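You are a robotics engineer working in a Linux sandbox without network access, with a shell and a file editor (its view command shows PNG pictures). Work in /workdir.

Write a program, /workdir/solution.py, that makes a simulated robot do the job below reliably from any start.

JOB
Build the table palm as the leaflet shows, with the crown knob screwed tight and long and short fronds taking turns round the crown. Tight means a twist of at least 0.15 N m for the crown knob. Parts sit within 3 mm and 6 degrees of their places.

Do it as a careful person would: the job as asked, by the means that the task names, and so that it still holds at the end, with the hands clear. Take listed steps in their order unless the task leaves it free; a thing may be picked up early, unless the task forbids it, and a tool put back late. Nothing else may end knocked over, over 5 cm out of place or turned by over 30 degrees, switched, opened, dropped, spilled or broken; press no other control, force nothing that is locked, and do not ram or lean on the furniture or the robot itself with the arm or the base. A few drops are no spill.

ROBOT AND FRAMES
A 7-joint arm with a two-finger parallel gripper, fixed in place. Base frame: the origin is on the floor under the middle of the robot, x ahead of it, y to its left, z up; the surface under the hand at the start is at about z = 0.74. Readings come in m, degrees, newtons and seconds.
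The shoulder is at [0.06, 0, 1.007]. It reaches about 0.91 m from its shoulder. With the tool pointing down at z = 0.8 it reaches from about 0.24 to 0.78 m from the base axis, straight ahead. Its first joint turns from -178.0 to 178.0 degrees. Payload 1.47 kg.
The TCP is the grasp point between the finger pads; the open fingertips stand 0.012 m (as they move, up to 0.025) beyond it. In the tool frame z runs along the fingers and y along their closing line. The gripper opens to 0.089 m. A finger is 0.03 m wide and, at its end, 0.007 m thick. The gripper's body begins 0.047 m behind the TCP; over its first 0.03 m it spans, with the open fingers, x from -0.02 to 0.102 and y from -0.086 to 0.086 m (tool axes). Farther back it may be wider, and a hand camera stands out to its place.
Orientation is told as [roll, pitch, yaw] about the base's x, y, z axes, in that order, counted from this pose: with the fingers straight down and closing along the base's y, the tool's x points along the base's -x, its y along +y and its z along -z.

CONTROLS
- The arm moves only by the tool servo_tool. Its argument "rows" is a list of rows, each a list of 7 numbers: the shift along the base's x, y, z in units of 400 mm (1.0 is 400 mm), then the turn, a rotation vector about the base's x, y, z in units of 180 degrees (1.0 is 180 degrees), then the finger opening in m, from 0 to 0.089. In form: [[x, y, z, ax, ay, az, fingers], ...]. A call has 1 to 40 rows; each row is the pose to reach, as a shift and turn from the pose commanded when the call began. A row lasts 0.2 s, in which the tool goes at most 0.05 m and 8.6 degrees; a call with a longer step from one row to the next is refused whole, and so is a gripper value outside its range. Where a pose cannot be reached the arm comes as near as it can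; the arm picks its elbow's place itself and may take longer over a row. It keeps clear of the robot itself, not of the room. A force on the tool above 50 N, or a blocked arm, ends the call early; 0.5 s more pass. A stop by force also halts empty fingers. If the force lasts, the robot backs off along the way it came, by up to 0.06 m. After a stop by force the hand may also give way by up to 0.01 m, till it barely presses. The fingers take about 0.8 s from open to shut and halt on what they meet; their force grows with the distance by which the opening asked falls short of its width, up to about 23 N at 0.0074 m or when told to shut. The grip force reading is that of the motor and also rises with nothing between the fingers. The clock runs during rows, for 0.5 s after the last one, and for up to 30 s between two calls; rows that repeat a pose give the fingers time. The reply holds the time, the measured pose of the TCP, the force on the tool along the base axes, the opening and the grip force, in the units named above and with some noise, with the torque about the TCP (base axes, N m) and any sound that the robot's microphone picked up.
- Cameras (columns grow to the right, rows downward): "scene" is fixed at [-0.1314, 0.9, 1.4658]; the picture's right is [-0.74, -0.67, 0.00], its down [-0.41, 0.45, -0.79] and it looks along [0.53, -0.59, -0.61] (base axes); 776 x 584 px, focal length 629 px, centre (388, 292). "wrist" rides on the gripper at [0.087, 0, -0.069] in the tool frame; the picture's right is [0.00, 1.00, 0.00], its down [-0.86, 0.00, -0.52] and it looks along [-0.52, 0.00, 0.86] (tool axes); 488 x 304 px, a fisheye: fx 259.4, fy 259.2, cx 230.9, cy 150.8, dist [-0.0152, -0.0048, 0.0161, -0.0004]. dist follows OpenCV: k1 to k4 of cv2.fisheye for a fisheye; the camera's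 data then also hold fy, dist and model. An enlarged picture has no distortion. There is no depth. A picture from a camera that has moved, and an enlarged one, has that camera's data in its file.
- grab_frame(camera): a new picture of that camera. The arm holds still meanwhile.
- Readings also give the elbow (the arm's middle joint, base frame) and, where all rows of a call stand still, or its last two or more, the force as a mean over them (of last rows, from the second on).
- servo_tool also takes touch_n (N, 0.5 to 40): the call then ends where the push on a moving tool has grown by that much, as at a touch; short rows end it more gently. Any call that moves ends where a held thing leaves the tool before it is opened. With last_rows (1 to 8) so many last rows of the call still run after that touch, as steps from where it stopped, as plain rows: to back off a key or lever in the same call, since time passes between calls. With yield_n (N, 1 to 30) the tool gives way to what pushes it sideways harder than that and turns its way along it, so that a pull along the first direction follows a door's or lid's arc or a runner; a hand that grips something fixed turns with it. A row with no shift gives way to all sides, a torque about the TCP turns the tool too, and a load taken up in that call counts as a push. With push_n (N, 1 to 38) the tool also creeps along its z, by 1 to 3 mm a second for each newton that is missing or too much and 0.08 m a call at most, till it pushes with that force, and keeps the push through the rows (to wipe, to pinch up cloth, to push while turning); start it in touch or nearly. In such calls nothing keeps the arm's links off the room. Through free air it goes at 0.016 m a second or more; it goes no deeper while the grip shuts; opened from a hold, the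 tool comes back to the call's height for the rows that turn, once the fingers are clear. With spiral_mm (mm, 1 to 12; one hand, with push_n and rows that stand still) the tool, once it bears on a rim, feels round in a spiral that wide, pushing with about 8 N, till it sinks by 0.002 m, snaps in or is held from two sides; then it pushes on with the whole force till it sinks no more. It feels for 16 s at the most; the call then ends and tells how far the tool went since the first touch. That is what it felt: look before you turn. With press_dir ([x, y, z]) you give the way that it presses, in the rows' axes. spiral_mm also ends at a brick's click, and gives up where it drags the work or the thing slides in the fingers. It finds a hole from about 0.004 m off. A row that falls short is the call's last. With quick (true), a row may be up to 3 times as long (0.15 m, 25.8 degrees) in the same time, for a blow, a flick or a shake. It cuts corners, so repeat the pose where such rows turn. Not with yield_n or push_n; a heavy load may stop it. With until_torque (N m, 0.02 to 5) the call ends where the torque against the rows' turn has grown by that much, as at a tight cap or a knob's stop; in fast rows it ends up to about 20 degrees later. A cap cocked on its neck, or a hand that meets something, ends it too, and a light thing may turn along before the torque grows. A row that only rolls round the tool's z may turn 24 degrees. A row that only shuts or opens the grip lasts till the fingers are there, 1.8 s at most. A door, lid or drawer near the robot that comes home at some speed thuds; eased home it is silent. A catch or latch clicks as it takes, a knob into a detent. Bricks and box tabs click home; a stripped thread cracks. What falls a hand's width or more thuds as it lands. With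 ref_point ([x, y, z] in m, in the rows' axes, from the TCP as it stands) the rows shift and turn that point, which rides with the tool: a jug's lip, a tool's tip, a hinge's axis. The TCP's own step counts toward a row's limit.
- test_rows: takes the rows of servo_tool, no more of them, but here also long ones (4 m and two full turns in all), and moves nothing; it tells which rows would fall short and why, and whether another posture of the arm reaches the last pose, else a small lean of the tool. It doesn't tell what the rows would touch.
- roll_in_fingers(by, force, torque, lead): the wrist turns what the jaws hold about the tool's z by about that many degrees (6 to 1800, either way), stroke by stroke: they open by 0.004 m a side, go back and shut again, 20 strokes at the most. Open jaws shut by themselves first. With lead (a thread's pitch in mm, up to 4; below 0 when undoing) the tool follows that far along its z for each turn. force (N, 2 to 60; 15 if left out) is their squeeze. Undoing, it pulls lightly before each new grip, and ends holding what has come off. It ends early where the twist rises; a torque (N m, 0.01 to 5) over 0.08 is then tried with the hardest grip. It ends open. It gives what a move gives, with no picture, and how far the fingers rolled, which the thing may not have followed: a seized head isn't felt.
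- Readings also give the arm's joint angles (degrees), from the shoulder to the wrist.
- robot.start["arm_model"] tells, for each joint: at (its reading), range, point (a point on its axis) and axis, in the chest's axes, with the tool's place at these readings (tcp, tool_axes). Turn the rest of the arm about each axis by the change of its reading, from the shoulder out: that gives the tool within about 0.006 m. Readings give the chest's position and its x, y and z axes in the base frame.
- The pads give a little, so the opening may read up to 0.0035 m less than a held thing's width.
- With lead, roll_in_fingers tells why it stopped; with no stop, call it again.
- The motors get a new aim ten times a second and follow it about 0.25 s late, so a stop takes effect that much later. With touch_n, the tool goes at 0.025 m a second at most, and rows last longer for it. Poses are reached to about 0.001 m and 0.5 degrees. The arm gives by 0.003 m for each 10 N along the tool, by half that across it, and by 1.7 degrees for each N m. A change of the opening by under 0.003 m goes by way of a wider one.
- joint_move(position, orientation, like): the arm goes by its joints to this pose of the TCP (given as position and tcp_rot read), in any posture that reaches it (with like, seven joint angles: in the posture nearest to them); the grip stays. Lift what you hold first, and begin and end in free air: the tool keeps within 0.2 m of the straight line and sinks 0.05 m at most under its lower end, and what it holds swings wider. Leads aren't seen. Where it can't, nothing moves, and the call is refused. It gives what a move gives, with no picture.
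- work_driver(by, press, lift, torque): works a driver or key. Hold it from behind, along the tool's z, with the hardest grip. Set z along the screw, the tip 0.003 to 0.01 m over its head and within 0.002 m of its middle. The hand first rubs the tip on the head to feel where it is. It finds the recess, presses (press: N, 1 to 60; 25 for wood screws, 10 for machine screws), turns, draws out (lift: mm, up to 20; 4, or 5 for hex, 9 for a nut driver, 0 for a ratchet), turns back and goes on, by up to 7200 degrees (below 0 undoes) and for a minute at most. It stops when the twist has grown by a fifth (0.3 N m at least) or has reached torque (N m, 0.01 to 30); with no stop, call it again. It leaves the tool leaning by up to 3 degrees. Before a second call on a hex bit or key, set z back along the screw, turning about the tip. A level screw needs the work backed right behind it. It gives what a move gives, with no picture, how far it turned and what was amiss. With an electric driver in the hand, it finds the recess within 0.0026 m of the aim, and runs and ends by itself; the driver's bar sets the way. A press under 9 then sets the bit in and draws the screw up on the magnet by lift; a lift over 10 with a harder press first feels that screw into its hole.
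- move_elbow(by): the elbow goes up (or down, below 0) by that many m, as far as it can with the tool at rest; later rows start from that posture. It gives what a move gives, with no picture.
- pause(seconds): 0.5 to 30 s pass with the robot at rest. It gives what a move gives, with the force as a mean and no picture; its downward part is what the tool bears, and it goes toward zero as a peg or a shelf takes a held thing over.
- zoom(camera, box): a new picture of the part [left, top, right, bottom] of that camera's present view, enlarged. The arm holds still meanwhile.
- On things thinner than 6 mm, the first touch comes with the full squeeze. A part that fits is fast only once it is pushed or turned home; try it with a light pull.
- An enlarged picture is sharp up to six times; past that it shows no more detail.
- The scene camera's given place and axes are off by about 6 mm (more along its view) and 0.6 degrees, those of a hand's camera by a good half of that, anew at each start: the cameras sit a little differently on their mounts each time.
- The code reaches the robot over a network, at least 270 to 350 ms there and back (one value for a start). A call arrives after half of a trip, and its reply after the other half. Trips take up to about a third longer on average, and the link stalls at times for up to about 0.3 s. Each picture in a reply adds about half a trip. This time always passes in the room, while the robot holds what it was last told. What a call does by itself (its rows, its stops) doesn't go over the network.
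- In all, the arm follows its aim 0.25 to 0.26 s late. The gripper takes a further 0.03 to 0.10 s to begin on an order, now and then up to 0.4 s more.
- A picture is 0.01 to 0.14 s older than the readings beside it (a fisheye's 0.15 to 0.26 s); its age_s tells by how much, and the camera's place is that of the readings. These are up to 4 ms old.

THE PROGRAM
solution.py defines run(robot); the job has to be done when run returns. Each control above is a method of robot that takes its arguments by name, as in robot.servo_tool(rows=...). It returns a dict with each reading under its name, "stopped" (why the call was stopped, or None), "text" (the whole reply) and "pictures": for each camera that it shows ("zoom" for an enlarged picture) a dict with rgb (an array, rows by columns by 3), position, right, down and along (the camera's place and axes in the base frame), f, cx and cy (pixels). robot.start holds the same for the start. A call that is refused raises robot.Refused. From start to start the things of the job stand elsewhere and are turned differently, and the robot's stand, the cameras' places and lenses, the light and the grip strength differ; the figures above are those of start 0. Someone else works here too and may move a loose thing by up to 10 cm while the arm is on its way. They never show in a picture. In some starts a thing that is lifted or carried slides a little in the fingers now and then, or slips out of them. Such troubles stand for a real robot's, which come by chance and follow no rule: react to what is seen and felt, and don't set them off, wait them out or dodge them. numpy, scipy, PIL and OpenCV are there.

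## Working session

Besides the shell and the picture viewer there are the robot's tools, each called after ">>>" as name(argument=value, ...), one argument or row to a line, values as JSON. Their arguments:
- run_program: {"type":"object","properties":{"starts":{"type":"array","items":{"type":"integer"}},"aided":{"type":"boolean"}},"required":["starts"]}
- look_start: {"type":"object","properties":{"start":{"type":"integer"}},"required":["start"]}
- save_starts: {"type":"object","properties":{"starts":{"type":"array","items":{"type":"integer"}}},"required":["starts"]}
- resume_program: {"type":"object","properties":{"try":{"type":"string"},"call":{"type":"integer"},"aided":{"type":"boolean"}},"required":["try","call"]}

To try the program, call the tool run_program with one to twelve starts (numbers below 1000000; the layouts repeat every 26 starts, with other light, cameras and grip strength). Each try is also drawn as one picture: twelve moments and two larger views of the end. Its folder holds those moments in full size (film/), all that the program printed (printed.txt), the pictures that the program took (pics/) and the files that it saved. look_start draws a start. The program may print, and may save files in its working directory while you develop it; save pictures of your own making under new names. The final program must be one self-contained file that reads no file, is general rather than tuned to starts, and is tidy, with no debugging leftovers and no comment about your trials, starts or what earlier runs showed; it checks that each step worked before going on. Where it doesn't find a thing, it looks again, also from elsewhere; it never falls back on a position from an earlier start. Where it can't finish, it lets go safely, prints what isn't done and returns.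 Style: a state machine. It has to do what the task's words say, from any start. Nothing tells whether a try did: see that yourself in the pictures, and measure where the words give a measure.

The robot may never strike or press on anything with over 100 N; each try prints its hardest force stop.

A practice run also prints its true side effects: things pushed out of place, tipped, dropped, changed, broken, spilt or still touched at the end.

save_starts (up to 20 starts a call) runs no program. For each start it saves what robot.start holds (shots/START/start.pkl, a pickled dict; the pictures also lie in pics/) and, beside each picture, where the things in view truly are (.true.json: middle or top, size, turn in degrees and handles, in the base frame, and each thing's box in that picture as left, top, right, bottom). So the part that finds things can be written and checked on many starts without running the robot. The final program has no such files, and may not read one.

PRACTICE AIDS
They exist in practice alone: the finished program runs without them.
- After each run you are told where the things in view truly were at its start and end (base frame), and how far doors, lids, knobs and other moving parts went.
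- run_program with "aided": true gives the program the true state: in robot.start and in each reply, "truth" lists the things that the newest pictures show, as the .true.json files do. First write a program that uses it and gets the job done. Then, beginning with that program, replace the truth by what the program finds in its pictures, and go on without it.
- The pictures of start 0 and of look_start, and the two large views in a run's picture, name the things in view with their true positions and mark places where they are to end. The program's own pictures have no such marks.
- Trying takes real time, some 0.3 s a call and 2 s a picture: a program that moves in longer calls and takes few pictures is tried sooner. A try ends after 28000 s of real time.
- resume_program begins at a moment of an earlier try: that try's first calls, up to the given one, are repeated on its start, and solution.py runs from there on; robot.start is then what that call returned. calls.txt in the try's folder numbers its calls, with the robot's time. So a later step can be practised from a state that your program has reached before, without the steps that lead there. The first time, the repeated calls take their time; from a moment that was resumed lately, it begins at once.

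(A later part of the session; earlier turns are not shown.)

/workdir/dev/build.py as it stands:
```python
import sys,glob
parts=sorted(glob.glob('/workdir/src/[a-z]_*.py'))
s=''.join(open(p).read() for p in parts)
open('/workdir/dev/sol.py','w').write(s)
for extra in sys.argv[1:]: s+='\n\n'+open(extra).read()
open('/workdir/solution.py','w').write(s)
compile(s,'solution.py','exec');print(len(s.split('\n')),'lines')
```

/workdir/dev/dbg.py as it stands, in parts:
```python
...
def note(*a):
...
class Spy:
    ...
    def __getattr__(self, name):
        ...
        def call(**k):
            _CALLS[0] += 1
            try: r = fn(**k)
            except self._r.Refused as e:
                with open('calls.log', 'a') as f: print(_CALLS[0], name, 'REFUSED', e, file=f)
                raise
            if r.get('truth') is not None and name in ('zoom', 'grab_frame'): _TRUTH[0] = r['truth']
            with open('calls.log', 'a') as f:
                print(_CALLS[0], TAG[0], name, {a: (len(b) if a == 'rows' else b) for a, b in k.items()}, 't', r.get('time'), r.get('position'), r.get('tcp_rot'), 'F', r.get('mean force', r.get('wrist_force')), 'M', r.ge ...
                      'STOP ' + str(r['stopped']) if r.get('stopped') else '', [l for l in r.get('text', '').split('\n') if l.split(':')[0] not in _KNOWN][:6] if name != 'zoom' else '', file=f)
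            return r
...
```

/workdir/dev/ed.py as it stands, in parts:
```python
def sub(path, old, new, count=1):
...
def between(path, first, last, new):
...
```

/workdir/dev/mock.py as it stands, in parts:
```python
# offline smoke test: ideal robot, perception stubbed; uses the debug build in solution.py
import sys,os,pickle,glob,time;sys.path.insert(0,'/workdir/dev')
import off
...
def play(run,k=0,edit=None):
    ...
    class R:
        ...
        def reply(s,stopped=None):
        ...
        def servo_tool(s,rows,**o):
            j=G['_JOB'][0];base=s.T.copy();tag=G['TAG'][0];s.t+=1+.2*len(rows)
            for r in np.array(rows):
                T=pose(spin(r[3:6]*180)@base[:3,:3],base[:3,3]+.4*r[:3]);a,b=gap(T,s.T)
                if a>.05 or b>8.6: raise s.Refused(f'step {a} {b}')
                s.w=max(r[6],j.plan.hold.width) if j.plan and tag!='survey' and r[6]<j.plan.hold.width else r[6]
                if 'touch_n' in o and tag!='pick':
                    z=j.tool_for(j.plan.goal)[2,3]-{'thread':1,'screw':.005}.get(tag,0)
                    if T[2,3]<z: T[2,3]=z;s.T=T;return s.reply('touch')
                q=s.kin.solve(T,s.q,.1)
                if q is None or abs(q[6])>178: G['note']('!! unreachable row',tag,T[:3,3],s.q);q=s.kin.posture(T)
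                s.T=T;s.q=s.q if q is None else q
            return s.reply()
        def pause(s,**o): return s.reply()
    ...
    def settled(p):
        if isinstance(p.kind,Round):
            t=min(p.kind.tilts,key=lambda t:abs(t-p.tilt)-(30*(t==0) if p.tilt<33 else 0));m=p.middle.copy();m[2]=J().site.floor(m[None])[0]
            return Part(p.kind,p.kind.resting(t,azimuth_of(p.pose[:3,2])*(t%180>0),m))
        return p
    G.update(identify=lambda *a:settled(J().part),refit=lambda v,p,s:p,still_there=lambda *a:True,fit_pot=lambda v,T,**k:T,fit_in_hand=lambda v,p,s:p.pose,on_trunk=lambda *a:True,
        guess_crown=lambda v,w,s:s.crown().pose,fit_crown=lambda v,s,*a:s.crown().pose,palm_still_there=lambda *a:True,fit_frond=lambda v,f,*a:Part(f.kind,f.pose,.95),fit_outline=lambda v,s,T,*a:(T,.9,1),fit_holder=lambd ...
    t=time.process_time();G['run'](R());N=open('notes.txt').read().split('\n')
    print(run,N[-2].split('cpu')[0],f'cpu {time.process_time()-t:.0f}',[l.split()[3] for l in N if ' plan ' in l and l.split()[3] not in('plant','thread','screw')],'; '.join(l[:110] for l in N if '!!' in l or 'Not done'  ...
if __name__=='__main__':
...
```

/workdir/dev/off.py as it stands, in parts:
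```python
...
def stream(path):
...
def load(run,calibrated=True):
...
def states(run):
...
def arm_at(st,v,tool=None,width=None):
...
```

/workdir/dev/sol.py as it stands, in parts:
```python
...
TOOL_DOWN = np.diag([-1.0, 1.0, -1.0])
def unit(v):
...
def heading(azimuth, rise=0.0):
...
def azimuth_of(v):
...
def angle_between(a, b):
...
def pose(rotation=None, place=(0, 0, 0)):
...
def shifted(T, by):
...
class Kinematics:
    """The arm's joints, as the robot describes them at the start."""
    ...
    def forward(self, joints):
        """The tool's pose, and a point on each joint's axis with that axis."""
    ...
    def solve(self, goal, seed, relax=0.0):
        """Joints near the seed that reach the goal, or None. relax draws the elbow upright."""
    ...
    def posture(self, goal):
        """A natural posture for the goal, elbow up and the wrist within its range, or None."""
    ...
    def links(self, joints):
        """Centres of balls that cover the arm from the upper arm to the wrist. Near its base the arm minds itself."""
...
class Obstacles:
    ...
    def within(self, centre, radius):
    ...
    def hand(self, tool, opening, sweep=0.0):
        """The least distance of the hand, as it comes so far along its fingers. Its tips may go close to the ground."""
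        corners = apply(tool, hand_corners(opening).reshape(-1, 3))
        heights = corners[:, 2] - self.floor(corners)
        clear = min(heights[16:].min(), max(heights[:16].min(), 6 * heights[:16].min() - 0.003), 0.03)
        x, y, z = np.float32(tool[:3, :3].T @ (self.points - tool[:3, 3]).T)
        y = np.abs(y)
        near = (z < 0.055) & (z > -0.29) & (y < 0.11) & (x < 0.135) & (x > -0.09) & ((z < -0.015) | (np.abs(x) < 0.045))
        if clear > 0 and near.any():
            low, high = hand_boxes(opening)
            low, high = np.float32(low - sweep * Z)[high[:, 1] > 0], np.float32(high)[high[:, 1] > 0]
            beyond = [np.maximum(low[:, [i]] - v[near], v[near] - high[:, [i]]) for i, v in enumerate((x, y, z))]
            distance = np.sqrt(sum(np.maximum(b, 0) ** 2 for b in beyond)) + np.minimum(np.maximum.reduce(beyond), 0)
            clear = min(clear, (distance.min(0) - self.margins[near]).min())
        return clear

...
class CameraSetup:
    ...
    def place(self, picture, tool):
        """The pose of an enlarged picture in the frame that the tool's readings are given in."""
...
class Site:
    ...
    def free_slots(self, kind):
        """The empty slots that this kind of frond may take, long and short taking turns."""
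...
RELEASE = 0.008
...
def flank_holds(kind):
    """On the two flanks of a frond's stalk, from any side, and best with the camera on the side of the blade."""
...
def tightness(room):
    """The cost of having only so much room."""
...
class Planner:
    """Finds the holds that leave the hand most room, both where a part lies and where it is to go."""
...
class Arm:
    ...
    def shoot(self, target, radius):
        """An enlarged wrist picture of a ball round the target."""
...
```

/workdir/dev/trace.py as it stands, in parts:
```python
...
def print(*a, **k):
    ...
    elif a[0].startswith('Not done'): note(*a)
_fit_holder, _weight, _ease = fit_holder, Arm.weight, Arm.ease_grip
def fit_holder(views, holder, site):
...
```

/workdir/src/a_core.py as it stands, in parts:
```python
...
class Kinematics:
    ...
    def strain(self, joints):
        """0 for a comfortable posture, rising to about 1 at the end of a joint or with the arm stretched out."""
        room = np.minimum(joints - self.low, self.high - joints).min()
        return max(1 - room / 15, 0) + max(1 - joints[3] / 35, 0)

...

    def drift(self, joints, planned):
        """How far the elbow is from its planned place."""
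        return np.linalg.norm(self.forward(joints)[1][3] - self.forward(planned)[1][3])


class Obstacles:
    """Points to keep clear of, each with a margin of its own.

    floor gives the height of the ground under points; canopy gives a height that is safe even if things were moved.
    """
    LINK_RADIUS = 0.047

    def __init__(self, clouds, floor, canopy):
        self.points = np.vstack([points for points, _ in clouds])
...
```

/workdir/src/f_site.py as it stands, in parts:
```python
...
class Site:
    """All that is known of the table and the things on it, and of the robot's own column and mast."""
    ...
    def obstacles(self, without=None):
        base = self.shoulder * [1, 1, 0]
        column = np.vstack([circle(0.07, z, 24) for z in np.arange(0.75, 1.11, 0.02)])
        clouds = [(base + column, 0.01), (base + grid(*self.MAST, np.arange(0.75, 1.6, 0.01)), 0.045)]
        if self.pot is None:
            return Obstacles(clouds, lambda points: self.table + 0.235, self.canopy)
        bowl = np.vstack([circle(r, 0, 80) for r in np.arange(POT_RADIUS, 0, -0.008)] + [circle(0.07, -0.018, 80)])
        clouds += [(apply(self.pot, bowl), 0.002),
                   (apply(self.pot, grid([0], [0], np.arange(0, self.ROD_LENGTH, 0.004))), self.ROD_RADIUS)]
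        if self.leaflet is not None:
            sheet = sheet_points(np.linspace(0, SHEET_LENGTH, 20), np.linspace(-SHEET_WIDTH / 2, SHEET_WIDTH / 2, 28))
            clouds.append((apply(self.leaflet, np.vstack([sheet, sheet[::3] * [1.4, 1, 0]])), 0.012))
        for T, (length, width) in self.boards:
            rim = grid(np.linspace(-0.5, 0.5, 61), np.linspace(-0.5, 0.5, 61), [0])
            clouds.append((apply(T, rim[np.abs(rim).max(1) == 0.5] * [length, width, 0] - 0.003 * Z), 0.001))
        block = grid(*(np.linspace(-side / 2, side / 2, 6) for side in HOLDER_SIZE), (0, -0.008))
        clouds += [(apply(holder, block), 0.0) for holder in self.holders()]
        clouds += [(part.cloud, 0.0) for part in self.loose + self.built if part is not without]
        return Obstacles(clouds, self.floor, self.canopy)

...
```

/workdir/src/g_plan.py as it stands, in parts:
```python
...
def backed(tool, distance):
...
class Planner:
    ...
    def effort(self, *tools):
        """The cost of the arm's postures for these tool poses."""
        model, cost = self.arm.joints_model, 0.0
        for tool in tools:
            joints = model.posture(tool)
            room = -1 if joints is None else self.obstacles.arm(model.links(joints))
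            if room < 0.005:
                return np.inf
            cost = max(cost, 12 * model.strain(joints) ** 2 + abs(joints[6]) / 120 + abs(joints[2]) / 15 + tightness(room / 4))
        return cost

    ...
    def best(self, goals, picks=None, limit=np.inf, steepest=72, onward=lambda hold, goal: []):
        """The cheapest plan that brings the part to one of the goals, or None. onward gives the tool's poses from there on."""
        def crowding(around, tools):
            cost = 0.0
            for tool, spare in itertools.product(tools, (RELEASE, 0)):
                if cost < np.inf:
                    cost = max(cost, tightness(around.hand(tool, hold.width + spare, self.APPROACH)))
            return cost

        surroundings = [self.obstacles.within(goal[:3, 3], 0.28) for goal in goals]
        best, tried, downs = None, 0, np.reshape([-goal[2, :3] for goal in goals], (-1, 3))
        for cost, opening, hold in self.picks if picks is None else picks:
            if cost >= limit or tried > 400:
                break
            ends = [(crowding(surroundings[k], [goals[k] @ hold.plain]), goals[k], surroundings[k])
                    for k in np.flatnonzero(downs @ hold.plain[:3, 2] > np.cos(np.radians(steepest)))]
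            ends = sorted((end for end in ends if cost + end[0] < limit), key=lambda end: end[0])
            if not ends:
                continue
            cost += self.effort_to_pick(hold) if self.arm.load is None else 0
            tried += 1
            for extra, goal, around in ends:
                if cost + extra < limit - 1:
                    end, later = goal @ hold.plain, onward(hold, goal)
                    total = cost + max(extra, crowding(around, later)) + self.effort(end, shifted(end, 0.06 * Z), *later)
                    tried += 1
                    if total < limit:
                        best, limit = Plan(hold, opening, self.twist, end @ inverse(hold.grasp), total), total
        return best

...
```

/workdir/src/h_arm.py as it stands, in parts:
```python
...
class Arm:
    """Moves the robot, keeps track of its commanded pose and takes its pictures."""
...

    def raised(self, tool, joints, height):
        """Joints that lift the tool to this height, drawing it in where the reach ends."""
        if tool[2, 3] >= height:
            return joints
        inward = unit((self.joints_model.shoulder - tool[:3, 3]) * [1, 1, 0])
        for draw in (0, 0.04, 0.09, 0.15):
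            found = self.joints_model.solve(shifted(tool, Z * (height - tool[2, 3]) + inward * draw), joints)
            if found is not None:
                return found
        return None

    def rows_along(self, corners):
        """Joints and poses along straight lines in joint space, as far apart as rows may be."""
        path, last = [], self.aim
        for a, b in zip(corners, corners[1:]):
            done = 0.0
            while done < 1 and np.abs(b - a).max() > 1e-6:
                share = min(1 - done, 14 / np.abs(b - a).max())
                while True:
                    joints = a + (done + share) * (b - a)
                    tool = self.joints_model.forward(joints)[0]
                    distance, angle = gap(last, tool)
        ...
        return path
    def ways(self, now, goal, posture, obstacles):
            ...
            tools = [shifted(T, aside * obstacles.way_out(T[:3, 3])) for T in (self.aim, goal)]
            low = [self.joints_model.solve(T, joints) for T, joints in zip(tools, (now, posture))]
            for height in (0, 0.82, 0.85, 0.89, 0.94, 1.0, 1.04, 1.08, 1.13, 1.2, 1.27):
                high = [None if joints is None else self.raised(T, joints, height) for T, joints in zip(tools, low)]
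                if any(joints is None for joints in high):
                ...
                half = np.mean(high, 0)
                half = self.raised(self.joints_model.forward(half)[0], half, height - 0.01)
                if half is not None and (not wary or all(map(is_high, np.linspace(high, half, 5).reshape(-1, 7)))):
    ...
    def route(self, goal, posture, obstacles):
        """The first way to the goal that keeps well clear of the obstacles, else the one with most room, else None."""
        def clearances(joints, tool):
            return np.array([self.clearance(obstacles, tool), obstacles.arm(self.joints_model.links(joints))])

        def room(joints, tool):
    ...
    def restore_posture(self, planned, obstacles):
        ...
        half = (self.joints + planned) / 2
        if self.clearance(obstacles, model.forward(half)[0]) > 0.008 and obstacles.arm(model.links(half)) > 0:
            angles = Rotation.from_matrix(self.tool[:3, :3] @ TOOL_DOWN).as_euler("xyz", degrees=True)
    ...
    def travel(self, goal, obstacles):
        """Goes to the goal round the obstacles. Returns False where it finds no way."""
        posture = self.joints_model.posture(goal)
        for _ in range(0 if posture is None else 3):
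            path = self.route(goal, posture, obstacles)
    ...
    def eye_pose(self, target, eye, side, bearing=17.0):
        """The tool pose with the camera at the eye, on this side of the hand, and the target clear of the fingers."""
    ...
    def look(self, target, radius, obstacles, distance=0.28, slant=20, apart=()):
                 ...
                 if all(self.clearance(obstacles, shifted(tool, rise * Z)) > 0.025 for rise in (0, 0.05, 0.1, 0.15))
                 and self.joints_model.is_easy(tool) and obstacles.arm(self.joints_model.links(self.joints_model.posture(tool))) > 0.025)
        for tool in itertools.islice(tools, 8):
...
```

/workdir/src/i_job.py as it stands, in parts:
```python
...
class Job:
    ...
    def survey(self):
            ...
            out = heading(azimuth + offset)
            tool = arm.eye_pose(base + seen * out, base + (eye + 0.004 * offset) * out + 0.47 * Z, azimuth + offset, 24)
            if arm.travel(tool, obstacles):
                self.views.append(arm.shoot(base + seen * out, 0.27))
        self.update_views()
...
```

View /tmp/m.png

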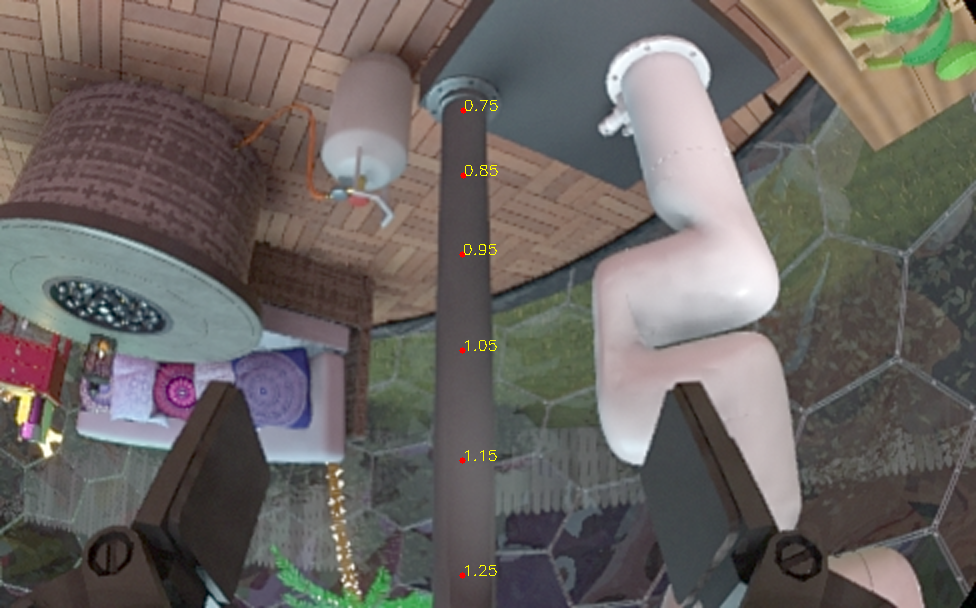

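```bash
cd /workdir && export OMP_NUM_THREADS=1 && cat > /tmp/e2.py <<'EOF'
import sys;sys.path.insert(0,'/workdir/dev')
from ed import *
sub('f_site.py','np.arange(0.75, 1.6, 0.01)), 0.045)]','np.arange(0.75, 1.6, 0.01)), 0.025)]')
between('h_arm.py','    def raised(self','    def rows_along','''    def elbow_room(self, obstacles, joints):
        """The least distance of the arm's links from the obstacles; below 0 where there is no posture."""
        return -1.0 if joints is None else obstacles.arm(self.joints_model.links(joints))

    def raised(self, tool, joints, height, obstacles):
        """Joints that lift the tool to this height, drawing it in or out where the reach ends or the arm has no room."""
        if tool[2, 3] >= height:
            return joints
        inward = unit((self.joints_model.shoulder - tool[:3, 3]) * [1, 1, 0])
        for draw in (0, 0.04, -0.04, 0.09, -0.09, 0.15):
            found = self.joints_model.solve(shifted(tool, Z * (height - tool[2, 3]) + inward * draw), joints)
            if self.elbow_room(obstacles, found) > 0.005:
                return found
        return None

''')
sub('h_arm.py','self.raised(T, joints, height) for','self.raised(T, joints, height, obstacles) for')
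sub('h_arm.py','half, height - 0.01)','half, height - 0.01, obstacles)')
sub('h_arm.py','obstacles.arm(self.joints_model.links(joints))])','self.elbow_room(obstacles, joints)])')
sub('h_arm.py','obstacles.arm(model.links(half)) > 0:','self.elbow_room(obstacles, half) > 0:')
sub('h_arm.py','for _ in range(0 if posture is None else 3):','for _ in range(3 if self.elbow_room(obstacles, posture) > 0 else 0):')
sub('h_arm.py','obstacles.arm(self.joints_model.links(self.joints_model.posture(tool))) > 0.025)','self.elbow_room(obstacles, self.joints_model.posture(tool)) > 0.025)')
sub('g_plan.py','room = -1 if joints is None else self.obstacles.arm(model.links(joints))','room = self.arm.elbow_room(self.obstacles, joints)')
sub('i_job.py','''            tool = arm.eye_pose(base + seen * out, base + (eye + 0.004 * offset) * out + 0.47 * Z, azimuth + offset, 24)
            if arm.travel(tool, obstacles):
''','''            eyes = (base + (eye + 0.004 * offset + further) * out + 0.47 * Z for further in (0, 0.03, 0.06, 0.09))
            if any(arm.travel(arm.eye_pose(base + seen * out, eye, azimuth + offset, 24), obstacles) for eye in eyes):
''')
sub('/workdir/dev/mock.py',"q=s.kin.solve(T,s.q,.1)","q=s.kin.solve(T,s.q)")
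sub('/workdir/dev/mock.py',"""s.T=T;s.q=s.q if q is None else q
            return s.reply()""","""s.T=T;s.q=s.q if q is None else q;ob=ob or j.site.obstacles();worst=min(worst,ob.arm(s.kin.links(s.q)))
            if worst<0.003: G['note']('!! links',tag,round(worst,3),s.q.round())
            return s.reply()
        def joint_move(s,position,orientation,like):
            s.t+=1.5;s.q=np.array(like);G['note']('   jm');return s.reply()""")
sub('/workdir/dev/mock.py',"s.t+=1+.2*len(rows)","s.t+=1+.2*len(rows);ob=None;worst=1")
sub('/workdir/dev/mock.py',"f'cpu {time.process_time()-t:.0f}',","f'cpu {time.process_time()-t:.0f}','jm',sum('jm' in l for l in N),")
sub('/workdir/dev/dbg.py',"r.get('grasp_force'),\n","r.get('grasp_force'), 'J', r.get('joint angles') and [round(a) for a in r['joint angles']],\n")
sub('/workdir/dev/trace.py',"_fit_holder, _weight","""_travel = Arm.travel
def _t(self, goal, obstacles):
    r = _travel(self, goal, obstacles)
    if not r: note('   no travel', goal[:3,3], round(self.elbow_room(obstacles, self.joints_model.posture(goal)), 3))
    return r
Arm.travel = _t
_fit_holder, _weight""")
EOF
python /tmp/e2.py && python dev/build.py && grep -n "def calls" -A12 dev/off.py; cat > dev/w15.py <<'EOF'
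import sys;sys.path.insert(0,'/workdir/dev')
from off import *
V,st,cam=load('020_start104');K=Kinematics(st)
arm=arm_at(st,V[0],pose(TOOL_DOWN,st['position']),0.089);arm.joints=np.array(st['joint angles']);site=Site(0.74,K.shoulder);ob=site.obstacles()
base=site.shoulder*[1,1,0]+site.table*Z
for offset in (0,9,-9):
  stops = [(azimuth, 0.36, 0.42) for azimuth in (75, 44, 11, -22, -55)]+[(azimuth, 0.66, 0.58) for azimuth in (-45, -23, -1, 21, 43, 65)]
  for st_ in (stops,stops[4::-1] + stops[:4:-1]):
   out_=[]
   for azimuth,seen,eye in st_:
    out=heading(azimuth+offset)
    for f in (0,0.03,0.06,0.09):
        T=arm.eye_pose(base+seen*out,base+(eye+0.004*offset+f)*out+0.47*Z,azimuth+offset,24);j=K.posture(T);r=arm.elbow_room(ob,j)
        t=time.time()
        if r>0 and arm.route(T,j,ob): out_.append((azimuth,f,round(j[1]),round(float(r),3),round(time.time()-t,1)));arm.tool=arm.aim=T;arm.joints=j;break
    else: out_.append((azimuth,None))
   print(offset,out_)
EOF
python dev/w15.py
```

```text
2572 lines
45:def calls(run):
46-    C={}
47-    for l in open(glob.glob(f'/workdir/runs/{run}')[0]+'/calls.log'):
48-        m=re.search(r"t ([\d.]+) (\[.*?\]) (\[.*?\]) F (\[.*?\]) M (\[.*?\]) w (\S+)",l)
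49-        if m: C[int(l.split()[0])]=(pose(Rotation.from_euler('xyz',eval(m[3]),degrees=True).as_matrix()@TOOL_DOWN,eval(m[2])),np.array(eval(m[4])),float(m[6]),l)
50-    return C
51-class Stub:
52-    Refused=KeyError
53-    def __init__(s,st): s.start=st
54-def arm_at(st,v,tool=None,width=None):
55-    a=Arm(Stub(st));a.tool=v.tool.copy() if tool is None else tool;a.aim=a.tool.copy();a.joints=v.e['joints'].copy();a.width=v.opening if width is None else width;a.opening=a.width;return a
56-def state_at(S,call,name):
57-    return [s for s in S if s['call']<=call and s['name']==name][-1]
0 [(75, 0, -37, 0.181, 0.0), (44, 0, -37, 0.181, 0.0), (11, 0, -37, 0.181, 0.0), (-22, 0, -37, 0.003, 1.3), (-55, 0.03, -29, 0.024, 0.1), (-45, 0, -11, 0.034, 0.0), (-23, 0, -11, 0.034, 0.0), (-1, 0, -11, 0.034, 0.0), (21, 0, -11, 0.034, 0.0), (43, 0, -11, 0.034, 0.0), (65, 0, -11, 0.034, 0.0)]
0 [(-55, 0.03, -29, 0.024, 0.1), (-22, 0, -37, 0.003, 1.1), (11, 0, -37, 0.181, 0.0), (44, 0, -37, 0.181, 0.0), (75, 0, -37, 0.181, 0.0), (65, 0, -11, 0.034, 0.0), (43, 0, -11, 0.034, 0.0), (21, 0, -11, 0.034, 0.0), (-1, 0, -11, 0.034, 0.0), (-23, 0, -11, 0.034, 0.0), (-45, 0, -11, 0.034, 0.0)]
9 [(75, 0, -27, 0.202, 0.1), (44, 0, -27, 0.202, 0.0), (11, 0, -27, 0.202, 0.0), (-22, 0, -27, 0.202, 0.0), (-55, 0, -27, 0.202, 0.0), (-45, 0, -3, 0.041, 0.0), (-23, 0, -3, 0.041, 0.0), (-1, 0, -3, 0.041, 0.0), (21, 0, -3, 0.041, 0.0), (43, 0, -3, 0.041, 0.0), (65, 0, -3, 0.041, 0.0)]
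9 [(-55, 0, -27, 0.202, 0.1), (-22, 0, -27, 0.202, 0.0), (11, 0, -27, 0.202, 0.0), (44, 0, -27, 0.202, 0.0), (75, 0, -27, 0.202, 0.0), (65, 0, -3, 0.041, 0.0), (43, 0, -3, 0.041, 0.0), (21, 0, -3, 0.041, 0.0), (-1, 0, -3, 0.041, 0.0), (-23, 0, -3, 0.041, 0.0), (-45, 0, -3, 0.041, 0.0)]
-9 [(75, 0, -46, 0.154, 0.1), (44, 0, -46, 0.154, 0.0), (11, 0, -46, 0.154, 0.0), (-22, 0.06, -30, 0.016, 0.3), (-55, 0.06, -30, 0.018, 0.2), (-45, 0, -18, 0.199, 0.0), (-23, 0, -18, 0.199, 0.0), (-1, 0, -18, 0.199, 0.0), (21, 0, -18, 0.199, 0.0), (43, 0, -18, 0.199, 0.0), (65, 0, -18, 0.199, 0.0)]
-9 [(-55, 0.06, -30, 0.018, 0.6), (-22, 0.06, -30, 0.016, 0.2), (11, 0, -46, 0.154, 0.3), (44, 0, -46, 0.154, 0.0), (75, 0, -46, 0.154, 0.0), (65, 0, -18, 0.199, 0.0), (43, 0, -18, 0.199, 0.0), (21, 0, -18, 0.199, 0.0), (-1, 0, -18, 0.199, 0.0), (-23, 0, -18, 0.199, 0.0), (-45, 0, -18, 0.199, 0.0)]
```

```bash
cd /workdir && export OMP_NUM_THREADS=1 && cat > /tmp/e3.py <<'EOF'
import sys;sys.path.insert(0,'/workdir/dev')
from ed import *
between('i_job.py','            eyes = (base','                self.views.append(arm.shoot(base','''            tool = arm.eye_pose(base + seen * out, base + (eye + 0.003 * abs(offset)) * out + 0.47 * Z, azimuth + offset, 24)
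            if arm.travel(tool, obstacles):
''')
sub('i_job.py','stops = [(azimuth, 0.36, 0.42) for azimuth in (75, 44, 11, -22, -55)]','stops = [(75, 0.36, 0.42), (44, 0.36, 0.42), (11, 0.36, 0.42), (-22, 0.36, 0.455), (-55, 0.36, 0.455)]')
EOF
python /tmp/e3.py && python dev/build.py dev/dbg.py dev/trace.py && (timeout 560 python dev/mock.py 020_start104 020_start111 020_start113 > /tmp/m1.txt 2>&1 & timeout 560 python dev/mock.py 020_start115 020_start106 020_start110 > /tmp/m2.txt 2>&1; wait; cat /tmp/m1.txt /tmp/m2.txt; grep -c "no travel" /tmp/mock_020_start*/notes.txt)
```

```text
2696 lines
020_start104 [861 v139] END 16 1339  cpu 200 jm 112 ['set_down', 'turn_over', 'park', 'park', 'park'] [352 v64] !! links inspect -0.015 [-22. -50.  10. 155.   5.  76.  64.]; [354 v64] !! links inspect -0.008 [-18. -60.   7. 162.   2.  78.  95.]; [615 v103] !! unreachable row park [ 0.2886 -0.1749  1.1282] [-19.5513  -4.1757 -41.241  106.9754  35.7648 124; [615 v103] !! unreachable row park [ 0.2669 -0.1841  1.1293] [-19.5513  -4.1757 -41.241  106.9754  35.7648 124; [615 v103] !! unreachable row park [ 0.2542 -0.1885  1.13  ] [-19.5513  -4.1757 -41.241  106.9754  35.7648 124; [617 v103] !! unreachable row park [ 0.262  -0.2019  1.0888] [-74.7265  -6.965   -3.2983 113.3251  38.9549 128; [795 v131] !! unreachable row lift [ 0.2824 -0.0383  0.7982] [ -9.0142 -26.3794  -0.4051 173.0179  -1.159   37
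020_start111 [897 v139] END 16 1388  cpu 173 jm 140 ['park', 'park', 'park', 'park'] [332 v59] !! links inspect -0.007 [-19. -52.   7. 158.  12.  75. -97.]; [391 v67] !! links inspect -0.01 [-61. -35. -21. 121.  32.  90. -87.]; [717 v115] !! links inspect_holder -0.002 [ -67.  -36.  -27.  168.   34.   57. -120.]; [734 v118] !! unreachable row park [ 0.2495 -0.2241  1.13  ] [-37.1992   3.6239 -38.6911 100.5677  36.6414 132; [828 v131] !! links lift -0.003 [-33. -35.   0. 169.   0.  46. -35.]
020_start115 [697 v119] END 16 1062  cpu 159 jm 80 ['park', 'park'] [463 v82] !! links plant 0.003 [-21. -36.  16. 140.   9.  47.   0.]
020_start106 [755 v127] END 16 1159  cpu 191 jm 81 ['set_down', 'turn_over', 'park', 'park'] [296 v55] !! links inspect -0.002 [-16. -54.  10. 160.   5.  74.  74.]; [582 v101] !! links inspect -0.01 [-17. -64.   9. 171.   3.  65.  32.]; [719 v121] !! links inspect -0.007 [-20. -47.   7. 155.  11.  73. -97.]
020_start110 [724 v129] END 16 1093  cpu 156 jm 60 ['set_down', 'park', 'park', 'turn_over'] 
/tmp/mock_020_start104/notes.txt:1
/tmp/mock_020_start106/notes.txt:2
/tmp/mock_020_start108/notes.txt:0
/tmp/mock_020_start110/notes.txt:0
/tmp/mock_020_start111/notes.txt:1
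/tmp/mock_020_start113/notes.txt:33
/tmp/mock_020_start114/notes.txt:0
/tmp/mock_020_start115/notes.txt:0
```

```bash
cd /workdir && grep -n "!!\|no travel" /tmp/mock_020_start113/notes.txt | cut -c1-170 | head -50; tail -3 /tmp/mock_020_start113/notes.txt; grep -n "unreach\|no travel" /tmp/mock_020_start104/notes.txt /tmp/mock_020_start111/notes.txt /tmp/mock_020_start106/notes.txt | cut -c1-230
```

```text
192:[537 v100]    no travel [0.6478 0.1996 1.0987] -1.0
224:[622 v113]    no travel [0.6478 0.1642 1.0987] -1.0
225:[622 v113]    no travel [0.6478 0.1642 1.0657] -1.0
228:[632 v114] !! unreachable row plant [0.6546 0.1709 1.0449] [ 18.6992  41.0848  -2.1172  49.9251  -3.3103  97.8352 151.8123]
230:[632 v114]    no travel [0.6449 0.2597 1.1024] 0.42
231:[632 v114]    no travel [0.6597 0.2509 1.0899] 0.436
232:[632 v114]    no travel [0.6512 0.0339 1.143 ] 0.031
233:[632 v114]    no travel [0.6314 0.0513 1.1483] 0.034
234:[632 v114]    no travel [0.5755 0.2678 1.0792] 0.037
235:[632 v114]    no travel [0.6205 0.2286 1.1747] 0.434
236:[632 v114]    no travel [0.5513 0.0611 1.1427] 0.036
237:[632 v114]    no travel [0.552  0.2234 1.0899] 0.414
238:[632 v114] !! check_frond Trouble no place to look from
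241:[632 v114]    no travel [0.6046 0.21   1.1001] 0.439
242:[632 v114]    no travel [0.629  0.2025 1.107 ] 0.425
243:[632 v114]    no travel [0.5919 0.2252 1.0917] 0.44
244:[632 v114]    no travel [0.6095 0.1936 1.0876] 0.44
245:[632 v114]    no travel [0.5944 0.244  1.0846] 0.43
246:[632 v114]    no travel [0.5973 0.2074 1.0814] 0.426
247:[632 v114]    no travel [0.6001 0.2251 1.0767] 0.412
248:[632 v114]    no travel [0.6336 0.1872 1.093 ] 0.412
249:[632 v114] !! measure_crown Trouble no place to look from
252:[632 v114]    no travel [0.6046 0.21   1.1001] 0.439
253:[632 v114]    no travel [0.629  0.2025 1.107 ] 0.425
254:[632 v114]    no travel [0.5919 0.2252 1.0917] 0.44
255:[632 v114]    no travel [0.6095 0.1936 1.0876] 0.44
256:[632 v114]    no travel [0.5944 0.244  1.0846] 0.43
257:[632 v114]    no travel [0.5973 0.2074 1.0814] 0.426
258:[632 v114]    no travel [0.6001 0.2251 1.0767] 0.412
259:[632 v114]    no travel [0.6336 0.1872 1.093 ] 0.412
260:[632 v114] !! measure_crown Trouble no place to look from
263:[632 v114]    no travel [0.6046 0.21   1.1001] 0.439
264:[632 v114]    no travel [0.629  0.2025 1.107 ] 0.425
265:[632 v114]    no travel [0.5919 0.2252 1.0917] 0.44
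266:[632 v114]    no travel [0.6095 0.1936 1.0876] 0.44
267:[632 v114]    no travel [0.5944 0.244  1.0846] 0.43
268:[632 v114]    no travel [0.5973 0.2074 1.0814] 0.426
[632 v114]    no travel [0.6095 0.1936 1.0876] 0.44
[632 v114]    no travel [0.5944 0.244  1.0846] 0.43
[632 v114]    no travel [0.5973 0.2074 1.0814] 0.426
/tmp/mock_020_start104/notes.txt:236:[615 v103] !! unreachable row park [ 0.2886 -0.1749  1.1282] [-19.5513  -4.1757 -41.241  106.9754  35.7648 124.5568 175.9427]
/tmp/mock_020_start104/notes.txt:237:[615 v103] !! unreachable row park [ 0.2669 -0.1841  1.1293] [-19.5513  -4.1757 -41.241  106.9754  35.7648 124.5568 175.9427]
/tmp/mock_020_start104/notes.txt:238:[615 v103] !! unreachable row park [ 0.2542 -0.1885  1.13  ] [-19.5513  -4.1757 -41.241  106.9754  35.7648 124.5568 175.9427]
/tmp/mock_020_start104/notes.txt:240:[617 v103] !! unreachable row park [ 0.262  -0.2019  1.0888] [-74.7265  -6.965   -3.2983 113.3251  38.9549 128.3575 182.243 ]
/tmp/mock_020_start104/notes.txt:253:[650 v108]    no travel [0.5502 0.1574 1.0923] -1.0
/tmp/mock_020_start104/notes.txt:309:[795 v131] !! unreachable row lift [ 0.2824 -0.0383  0.7982] [ -9.0142 -26.3794  -0.4051 173.0179  -1.159   37.4503  -6.9291]
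/tmp/mock_020_start111/notes.txt:214:[546 v90]    no travel [ 0.3485 -0.0568  1.0342] 0.03
/tmp/mock_020_start111/notes.txt:290:[734 v118] !! unreachable row park [ 0.2495 -0.2241  1.13  ] [-37.1992   3.6239 -38.6911 100.5677  36.6414 132.6557 173.739 ]
/tmp/mock_020_start106/notes.txt:209:[565 v99]    no travel [ 0.1399 -0.1559  0.9302] 0.042
/tmp/mock_020_start106/notes.txt:210:[565 v99]    no travel [ 0.1685 -0.2585  0.9302] 0.226
```

```bash
cd /workdir && sed -n 218,231p /tmp/mock_020_start113/notes.txt | cut -c1-200; sed -n 620,633p /tmp/mock_020_start113/calls.log | cut -c1-220
```

```text
[609 v111]    jm
[614 v112]    width 0.008
[614 v112] >> lift short frond t 929
[617 v112]    weight -0.0
[618 v112] >> plant short frond t 934
[620 v112]    jm
[622 v113]    no travel [0.6478 0.1642 1.0987] -1.0
[622 v113]    no travel [0.6478 0.1642 1.0657] -1.0
[628 v114]    press 3 part at [651.2 167.5 950.2] off [0. 0. 7.] F [0. 0. 0.]
[629 v114]    press 10 part at [651.2 167.5 950.2] off [0. 0. 6.] F [0. 0. 0.]
[632 v114] !! unreachable row plant [0.6546 0.1709 1.0449] [ 18.6992  41.0848  -2.1172  49.9251  -3.3103  97.8352 151.8123]
[632 v114] >> check_frond short frond t 959
[632 v114]    no travel [0.6449 0.2597 1.1024] 0.42
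[632 v114]    no travel [0.6597 0.2509 1.0899] 0.436
620 plant joint_move {'position': [0.59127, 0.22072, 1.09874], 'orientation': [0.0, 10.000000000000002, 45.0], 'like': [24.454392684313962, 37.961764600626694, -0.5278127269794144, 39.8407247417542, -3.475079204626553, 1
621 plant servo_tool {'rows': 1} t 944 [0.59127, 0.22072, 1.09874] [-0.0, 10.0, 45.0] F [0, 0, 0] M None w 0.008 0 J [24, 38, -1, 40, -3, 112, 158]  []
622 plant zoom {'camera': 'wrist', 'box': [72, 73, 236, 237]} t None None None F None M None w None None J None  
623 plant servo_tool {'rows': 8} t 946 [0.64785, 0.16416, 1.04073] [-0.0, 10.0, 45.0] F [0, 0, 0] M None w 0.008 0 J [18, 43, -2, 41, -3, 105, 151]  []
624 plant servo_tool {'rows': 1} t 948 [0.64785, 0.16416, 1.04073] [-0.0, 10.0, 45.0] F [0, 0, 0] M None w 0.008 0 J [18, 43, -2, 41, -3, 105, 151]  []
625 plant zoom {'camera': 'wrist', 'box': [34, 0, 428, 274]} t None None None F None M None w None None J None  
626 plant servo_tool {'rows': 1} t 949 [0.64784, 0.16415, 1.02073] [-0.0, 10.0, 45.0] F [0, 0, 0] M None w 0.008 0 J [19, 41, -2, 49, -3, 99, 152]  []
627 plant servo_tool {'rows': 10, 'touch_n': 3} t 952 [0.64784, 0.16415, 0.99073] [-0.0, 10.0, 45.0] F [0, 0, 0] M None w 0.008 0 J [19, 39, -2, 57, -3, 93, 152] STOP touch []
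628 plant servo_tool {'rows': 2, 'touch_n': 3} t 953 [0.64785, 0.16416, 0.99073] [-0.0, 10.0, 45.0] F [0, 0, 0] M None w 0.008 0 J [19, 39, -2, 57, -3, 93, 152] STOP touch []
629 plant servo_tool {'rows': 2, 'touch_n': 10} t 955 [0.64785, 0.16416, 0.99073] [-0.0, 10.0, 45.0] F [0, 0, 0] M None w 0.008 0 J [19, 39, -2, 57, -3, 93, 152] STOP touch []
630 plant servo_tool {'rows': 2} t 956 [0.64785, 0.16416, 0.99073] [-0.0, 10.0, 45.0] F [0, 0, 0] M None w 0.016 0 J [19, 39, -2, 57, -3, 93, 152]  []
631 plant servo_tool {'rows': 3} t 958 [0.6503, 0.16661, 1.01043] [-0.0, 10.0, 45.0] F [0, 0, 0] M None w 0.016 0 J [19, 41, -2, 50, -3, 98, 152]  []
632 plant servo_tool {'rows': 1} t 959 [0.6546, 0.17091, 1.04489] [-0.0, 10.0, 45.0] F [0, 0, 0] M None w 0.016 0 J [19, 41, -2, 50, -3, 98, 152]  []
```

```bash
cd /workdir && export OMP_NUM_THREADS=1 && python dev/build.py && python - <<'EOF'
import sys;sys.path.insert(0,'/workdir/dev')
from off import *
st=pickle.load(open('/workdir/shots/0/start.pkl','rb'));K=Kinematics(st)
for j4 in range(0,70,5):
    p=K.forward(np.array([0,40,0,j4,0,90,0.]))[1];print(j4,round(np.linalg.norm(p[4]-p[1]),4),end='; ')
J=[]
for d in sorted(glob.glob('/workdir/runs/020_start*')):
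    J+=[(e['joints'][3],e['tag']) for e in stream(d+'/views.pkl')]
import collections
print();print(np.percentile([j[0] for j in J],[0,1,5,25,50,75,95,99,100]).round(),collections.Counter(t for j,t in J if j<45))
EOF
```

```text
2572 lines
0 0.6359; 5 0.6409; 10 0.6447; 15 0.6472; 20 0.6486; 25 0.6487; 30 0.6475; 35 0.6452; 40 0.6416; 45 0.6368; 50 0.6309; 55 0.6237; 60 0.6153; 65 0.6058; 
[ 21.  41.  65. 107. 121. 138. 165. 173. 176.] Counter({'check_frond': 9, 'plant': 7, 'inspect': 4, 'pick': 2, 'check_knob': 2, 'check_trunk': 1})
```

```bash
cd /workdir && export OMP_NUM_THREADS=1 && cat > /tmp/e4.py <<'EOF'
import sys;sys.path.insert(0,'/workdir/dev')
from ed import *
sub('a_core.py','max(1 - joints[3] / 35, 0)','max((55 - joints[3]) / 22, 0)')
between('a_core.py','    def drift(self','class Obstacles:','''    def drift(self, joints, planned):
        """How far the elbow is from its planned place. A degree at any joint counts as a millimetre."""
        return max(np.linalg.norm(self.forward(joints)[1][3] - self.forward(planned)[1][3]), np.abs(joints - planned).max() / 1000)


''')
sub('h_arm.py','''            low = [self.joints_model.solve(T, joints) for T, joints in zip(tools, (now, posture))]
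''','''            low = [self.joints_model.solve(T, joints) if aside else joints for T, joints in zip(tools, (now, posture))]
''')
sub('h_arm.py','self.joints_model.posture(tool)) > 0.025)','self.joints_model.posture(tool)) > 0.035)')
sub('g_plan.py','self.effort(end, shifted(end, 0.06 * Z), *later)','self.effort(end, shifted(end, 0.06 * Z), backed(end, self.APPROACH), *later)')
sub('/workdir/dev/mock.py',"if q is None or abs(q[6])>178: G['note']('!! unreachable row',tag,T[:3,3],s.q);q=s.kin.posture(T)","if q is None or abs(q[6])>178: G['note']('!! unreachable row',tag,T[:3,3].round(2),s.q.round());q=s.kin.posture(T)")
EOF
python /tmp/e4.py && python dev/build.py dev/dbg.py dev/trace.py && (timeout 570 python dev/mock.py 020_start113 020_start104 020_start111  > /tmp/m1.txt 2>&1 & timeout 570 python dev/mock.py 020_start107 020_start108 020_start109 > /tmp/m2.txt 2>&1; wait; cat /tmp/m1.txt /tmp/m2.txt; grep -c "no travel" /tmp/mock_020_start*/notes.txt)
```

```text
2696 lines
020_start113 [931 v157] END 15 1400  cpu 200 jm 84 ['turn_over', 'park', 'park', 'park', 'park', 'park', 'park', 'park', 'park', 'park'] [691 v123] !! links inspect_holder -0.002 [-24. -36.  15. 161.  20.  41. -18.]; [930 v157] Not done: short frond
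020_start104 [862 v139] END 16 1332  cpu 192 jm 115 ['set_down', 'turn_over', 'park', 'park', 'park'] [342 v64] !! links inspect -0.015 [-21. -49.  14. 157.   1.  75.  67.]; [344 v64] !! links inspect -0.007 [-16. -59.  12. 164.  -5.  77. 102.]; [610 v103] !! unreachable row park [ 0.27 -0.18  1.13] [-58.  -5. -10. 109.  37. 127. 178.]; [610 v103] !! unreachable row park [ 0.25 -0.19  1.13] [-58.  -5. -10. 109.  37. 127. 178.]; [610 v103] !! unreachable row park [ 0.26 -0.2   1.09] [ -22.  -12.  -51.  114.   36.  123. -171.]; [610 v103] !! unreachable row park [ 0.27 -0.21  1.05] [ -22.  -12.  -51.  114.   36.  123. -171.]; [610 v103] !! unreachable row park [ 0.27 -0.21  1.  ] [ -22.  -12.  -51.  114.   36.  123. -171.]; [627 v105] !! links inspect -0.01 [-32. -34.  20. 139.  -7.  86. -62.]; [683 v115] !! links inspect_holder -0.019 [-23. -46.  24. 159. -10.  61.  77.]; [717 v120] !! links inspect -0.01 [-32. -34.  20. 139.  -7.  86. -62.]; [788 v131] !! unreachable row lift [ 0.28 -0.04  0.8 ] [ -9. -26.   0. 173.  -1.  37.  -7.]
020_start107 [621 v113] END 16 928  cpu 121 jm 51 ['park'] 
020_start108 [684 v119] END 16 1062  cpu 153 jm 72 ['park', 'park'] [326 v59] !! links inspect -0.002 [-49. -33. -25. 104.  25.  96. -67.]; [537 v96] !! links inspect_holder -0.005 [ -64.  -35.  -25.  163.   20.   61. -118.]; [616 v109] !! links inspect_holder -0.009 [-73. -47. -21. 156.  19.  66. -90.]
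020_start109 [632 v107] END 16 933  cpu 148 jm 80 [] 
/tmp/mock_020_start104/notes.txt:0
/tmp/mock_020_start106/notes.txt:2
/tmp/mock_020_start107/notes.txt:1
/tmp/mock_020_start108/notes.txt:0
/tmp/mock_020_start109/notes.txt:2
/tmp/mock_020_start110/notes.txt:0
/tmp/mock_020_start111/notes.txt:0
/tmp/mock_020_start113/notes.txt:1
/tmp/mock_020_start114/notes.txt:0
/tmp/mock_020_start115/notes.txt:0
```

```bash
cd /workdir && grep "plan \|!!" /tmp/mock_020_start113/notes.txt | cut -c1-170 | tail -22; sed -n 1,44p dev/off.py
```

```text
[127 v26]    plan thread cost 2.1 tilt 0/0 tip [0. 0. 9.] x [1. 0. 0.] goal [665.5 181.9 962.2] yaw0 tilt0.0
[157 v32]    plan thread cost 2.1 tilt 0/0 tip [0. 0. 2.] x [1. 0. 0.] goal [665.5 181.9 962.2] yaw0 tilt0.0
[189 v38]    plan thread cost 2.6 tilt 0/0 tip [0. 0. 5.] x [1. 0. 0.] goal [665.5 181.9 962.2] yaw0 tilt0.0
[219 v44]    plan screw cost 2.3 tilt 0/0 tip [0. 0. 8.] x [0.3 1.  0. ] goal [665.5 181.9 962.2] yaw-75 tilt0.0
[262 v53]    plan plant cost 6.5 tilt 5/10 tip [16.  0.  9.] x [1.  0.  0.2] goal [685.9 181.9 950.2] yaw0 tilt0.0
[299 v60]    plan plant cost 7.1 tilt 6/10 tip [16.  0.  9.] x [1.  0.  0.2] goal [665.5 202.2 950.2] yaw90 tilt0.0
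[335 v67]    plan plant cost 6.3 tilt 8/10 tip [16.  0.  9.] x [-1.   0.  -0.2] goal [665.5 161.5 950.2] yaw-90 tilt0.0
[373 v74]    plan turn_over cost 12.4 tilt 19/85 tip [12.  0. 16.] x [1. 0. 0.] goal [477.3 459.8 873.7] yaw-90 tilt94.7
[400 v77]    plan plant cost 7.3 tilt 13/0 tip [12.  0.  6.] x [-1.  0. -0.] goal [645.2 181.9 950.2] yaw180 tilt0.0
[438 v84]    plan plant cost 21.0 tilt 25/30 tip [16.  0. 16.] x [0.9 0.  0.5] goal [679.9 167.5 950.2] yaw-45 tilt0.0
[476 v91]    plan plant cost 22.7 tilt 26/30 tip [16.  0. 16.] x [0.9 0.  0.5] goal [679.9 196.2 950.2] yaw45 tilt0.0
[514 v98]    plan plant cost 27.7 tilt 6/10 tip [ 9.  0. 16.] x [1.  0.  0.2] goal [651.2 196.2 950.2] yaw135 tilt0.0
[568 v107]    plan park cost 19.3 tilt 29/66 tip [13.  0. 22.] x [ 0.5 -0.5  0.7] goal [ 371.4 -170.2  766.2] yaw-4 tilt0.0
[606 v113]    plan park cost 7.0 tilt 0/0 tip [2. 0. 6.] x [1. 0. 0.] goal [380.  -40.4 766.2] yaw-4 tilt0.0
[660 v119]    plan park cost 6.8 tilt 0/0 tip [2. 0. 6.] x [1. 0. 0.] goal [519.5 -49.7 766.2] yaw-4 tilt0.0
[691 v123] !! links inspect_holder -0.002 [-24. -36.  15. 161.  20.  41. -18.]
[699 v125]    plan park cost 6.8 tilt 0/0 tip [2. 0. 6.] x [1. 0. 0.] goal [380.  -40.4 766.2] yaw-4 tilt0.0
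[751 v131]    plan park cost 16.8 tilt 0/0 tip [2. 0. 6.] x [1. 0. 0.] goal [519.5 -49.7 766.2] yaw-4 tilt0.0
[788 v137]    plan park cost 9.8 tilt 40/40 tip [16.  0. 16.] x [0.8 0.  0.6] goal [523.8  15.1 766.2] yaw-4 tilt0.0
[827 v143]    plan park cost 6.8 tilt 0/0 tip [2. 0. 6.] x [1. 0. 0.] goal [380.  -40.4 766.2] yaw-4 tilt0.0
[876 v149]    plan park cost 19.6 tilt 10/10 tip [9. 0. 9.] x [-1.   0.  -0.2] goal [ 510.9 -179.4  766.2] yaw176 tilt0.0
[910 v155]    plan park cost 6.4 tilt 30/30 tip [12.  0. 13.] x [-0.9  0.  -0.5] goal [ 515.2 -114.6  766.2] yaw176 tilt0.0
import sys;sys.path.insert(0,'/workdir/dev')
from sol import *
import pickle,time,json,glob
from mont import mont
np.set_printoptions(precision=4,suppress=True,linewidth=200)
def old(s):
    D=pickle.load(open(f'/workdir/runs/009_start{s}/log.pkl','rb'));cam=CameraSetup();V=[]
    for e in D['log']:
        if e['cam']=='wrist':
            v=View(e['pic'],cam,pose(e['R'],e['p']),e['opening']);v.tag=e['tag'];V.append(v)
    for v in V: v.update()
    return V,D,cam
def stream(path):
    out=[]
    with open(path,'rb') as f:
        while True:
            try: out.append(pickle.load(f))
            except EOFError: return out
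def load(run,calibrated=True):
    d=glob.glob(f'/workdir/runs/{run}')[0];E=stream(d+'/views.pkl');cam=CameraSetup();V=[]
    cam.offsets=[e['off'] for e in E]
    if calibrated: cam.mount=E[-1]['mount'];cam.gains=E[-1]['gains']
    for e in E:
        v=View.__new__(View);v.raw=e['raw'];v.size=v.raw.shape[1::-1];v.focal=e['f'];v.centre=e['c'];v.camera=cam;v.tool=e['tool'];v.opening=e['opening'];v.told=e['told']
        v.tag=e['tag'];v.e=e;v.index=len(V);v.update();V.append(v)
    return V,pickle.load(open(d+'/start.pkl','rb')),cam
KINDS={k.name:k for k in TRUNK+[KNOB,LONG,SHORT]}
def states(run):
    d=glob.glob(f'/workdir/runs/{run}')[0];st=pickle.load(open(d+'/start.pkl','rb'));out=[]
    for name,call,nv,table,pot,leaflet,rack,boards,loose,built,part,inh,goal in stream(d+'/states.pkl'):
        s=Site(table,Kinematics(st).shoulder);s.pot,s.leaflet,s.rack,s.boards=pot,leaflet,rack,boards
        s.loose=[Part(KINDS[n],T) for n,T in loose];s.built=[Part(KINDS[n],T) for n,T in built]
        p=None if not part else next((q for q in s.loose if q.kind.name==part[0] and np.allclose(q.pose,part[1])),Part(KINDS[part[0]],part[1]))
        out.append(dict(name=name,call=call,view=nv,site=s,part=p,in_hand=inh,goal=goal))
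    return out
def overlay(v,pts=(),size=None,colour=(255,0,0),gamma=1):
    im=(255*(v.raw/255)**gamma).astype(np.uint8).copy()
    for P in pts:
        for q in v.project(P): cv2.circle(im,tuple(int(x) for x in q.clip(-999,999).round()),1,colour,-1)
    return im
def outline(v,kind,T,im=None,colour=(255,0,0)):
    im=v.raw.copy() if im is None else im
    c,_=cv2.findContours(np.uint8(v.draw(kind.bodies(T))),cv2.RETR_LIST,cv2.CHAIN_APPROX_NONE);cv2.drawContours(im,c,-1,colour,1);return im
import re
```

```bash
cd /workdir && export OMP_NUM_THREADS=1 && python dev/build.py && mkdir -p runs/mock113 && cp /tmp/mock_020_start113/{states.pkl,start.pkl} runs/mock113/ && cat > dev/w16.py <<'EOF'
import sys;sys.path.insert(0,'/workdir/dev')
from off import *
S=states('mock113');V,st,cam=load('020_start113')
e=[s for s in S if s['name']=='inspect' and s['call']>600][1];site=e['site'];part=e['part'];arm=arm_at(st,V[0]);K=arm.joints_model
P=Planner(arm,site,part);print(part.pose[:3,3],len(P.picks),[ (g[:3,3],azimuth_of(g[:3,0])) for g in site.free_slots(part.kind)])
g=site.free_slots(part.kind)[0];around=P.obstacles.within(g[:3,3],0.28);R=[]
for h in flank_holds(part.kind):
    end=g@h.plain
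    if end[2,2]>-0.3: continue
    room=min(around.hand(T,h.width+sp,0.055) for T in (end,shifted(end,0.03*Z)) for sp in (RELEASE,0))
    if room>0:
        js=[K.posture(T) for T in (end,shifted(end,0.045*Z),shifted(end,0.06*Z),backed(end,0.055))]
        R.append((round(tightness(room)+h.cost,1),round(room*1000,1),round(h.cost,1),round(angle_between(end[:3,2],-Z)),h.grasp[:3,0].round(1).tolist(),[None if j is None else (round(j[3]),round(j[6]),round(arm.elbow_room(P.obstacles,j),3)) for j in js]))
for r in sorted(R)[:30]: print(r)
print(len(R))
EOF
python dev/w16.py | sed 's/np.float64//g;s/np.float32//g'
```

```text
2572 lines
[ 0.5195 -0.0497  0.7662] 319 [(array([0.6512, 0.1675, 0.9502]), (-135.0))]
((16.3), (0.3), (3.2), 30, [0.9, 0.0, 0.5], [None, None, None, None])
((16.4), (1.5), (6.6), 30, [0.9, 0.0, 0.5], [None, None, None, None])
((16.7), (1.0), (5.5), 30, [0.9, 0.0, 0.5], [None, None, None, None])
((20.5), (0.2), (7.1), 20, [0.9, 0.0, 0.3], [None, None, None, None])
((20.8), (0.3), (7.7), 20, [0.9, 0.0, 0.3], [None, None, None, None])
((21.5), (0.3), (8.5), 30, [0.9, 0.0, 0.5], [None, None, None, None])
((21.6), (0.3), (8.5), 10, [1.0, 0.0, 0.2], [(57, 152, (0.313)), (43, 152, (0.358)), (34, 151, (0.373)), None])
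((23.1), (0.3), (10.0), 10, [-1.0, 0.0, -0.2], [(57, -28, (0.313)), (43, -28, (0.358)), (34, -29, (0.373)), None])
8
```

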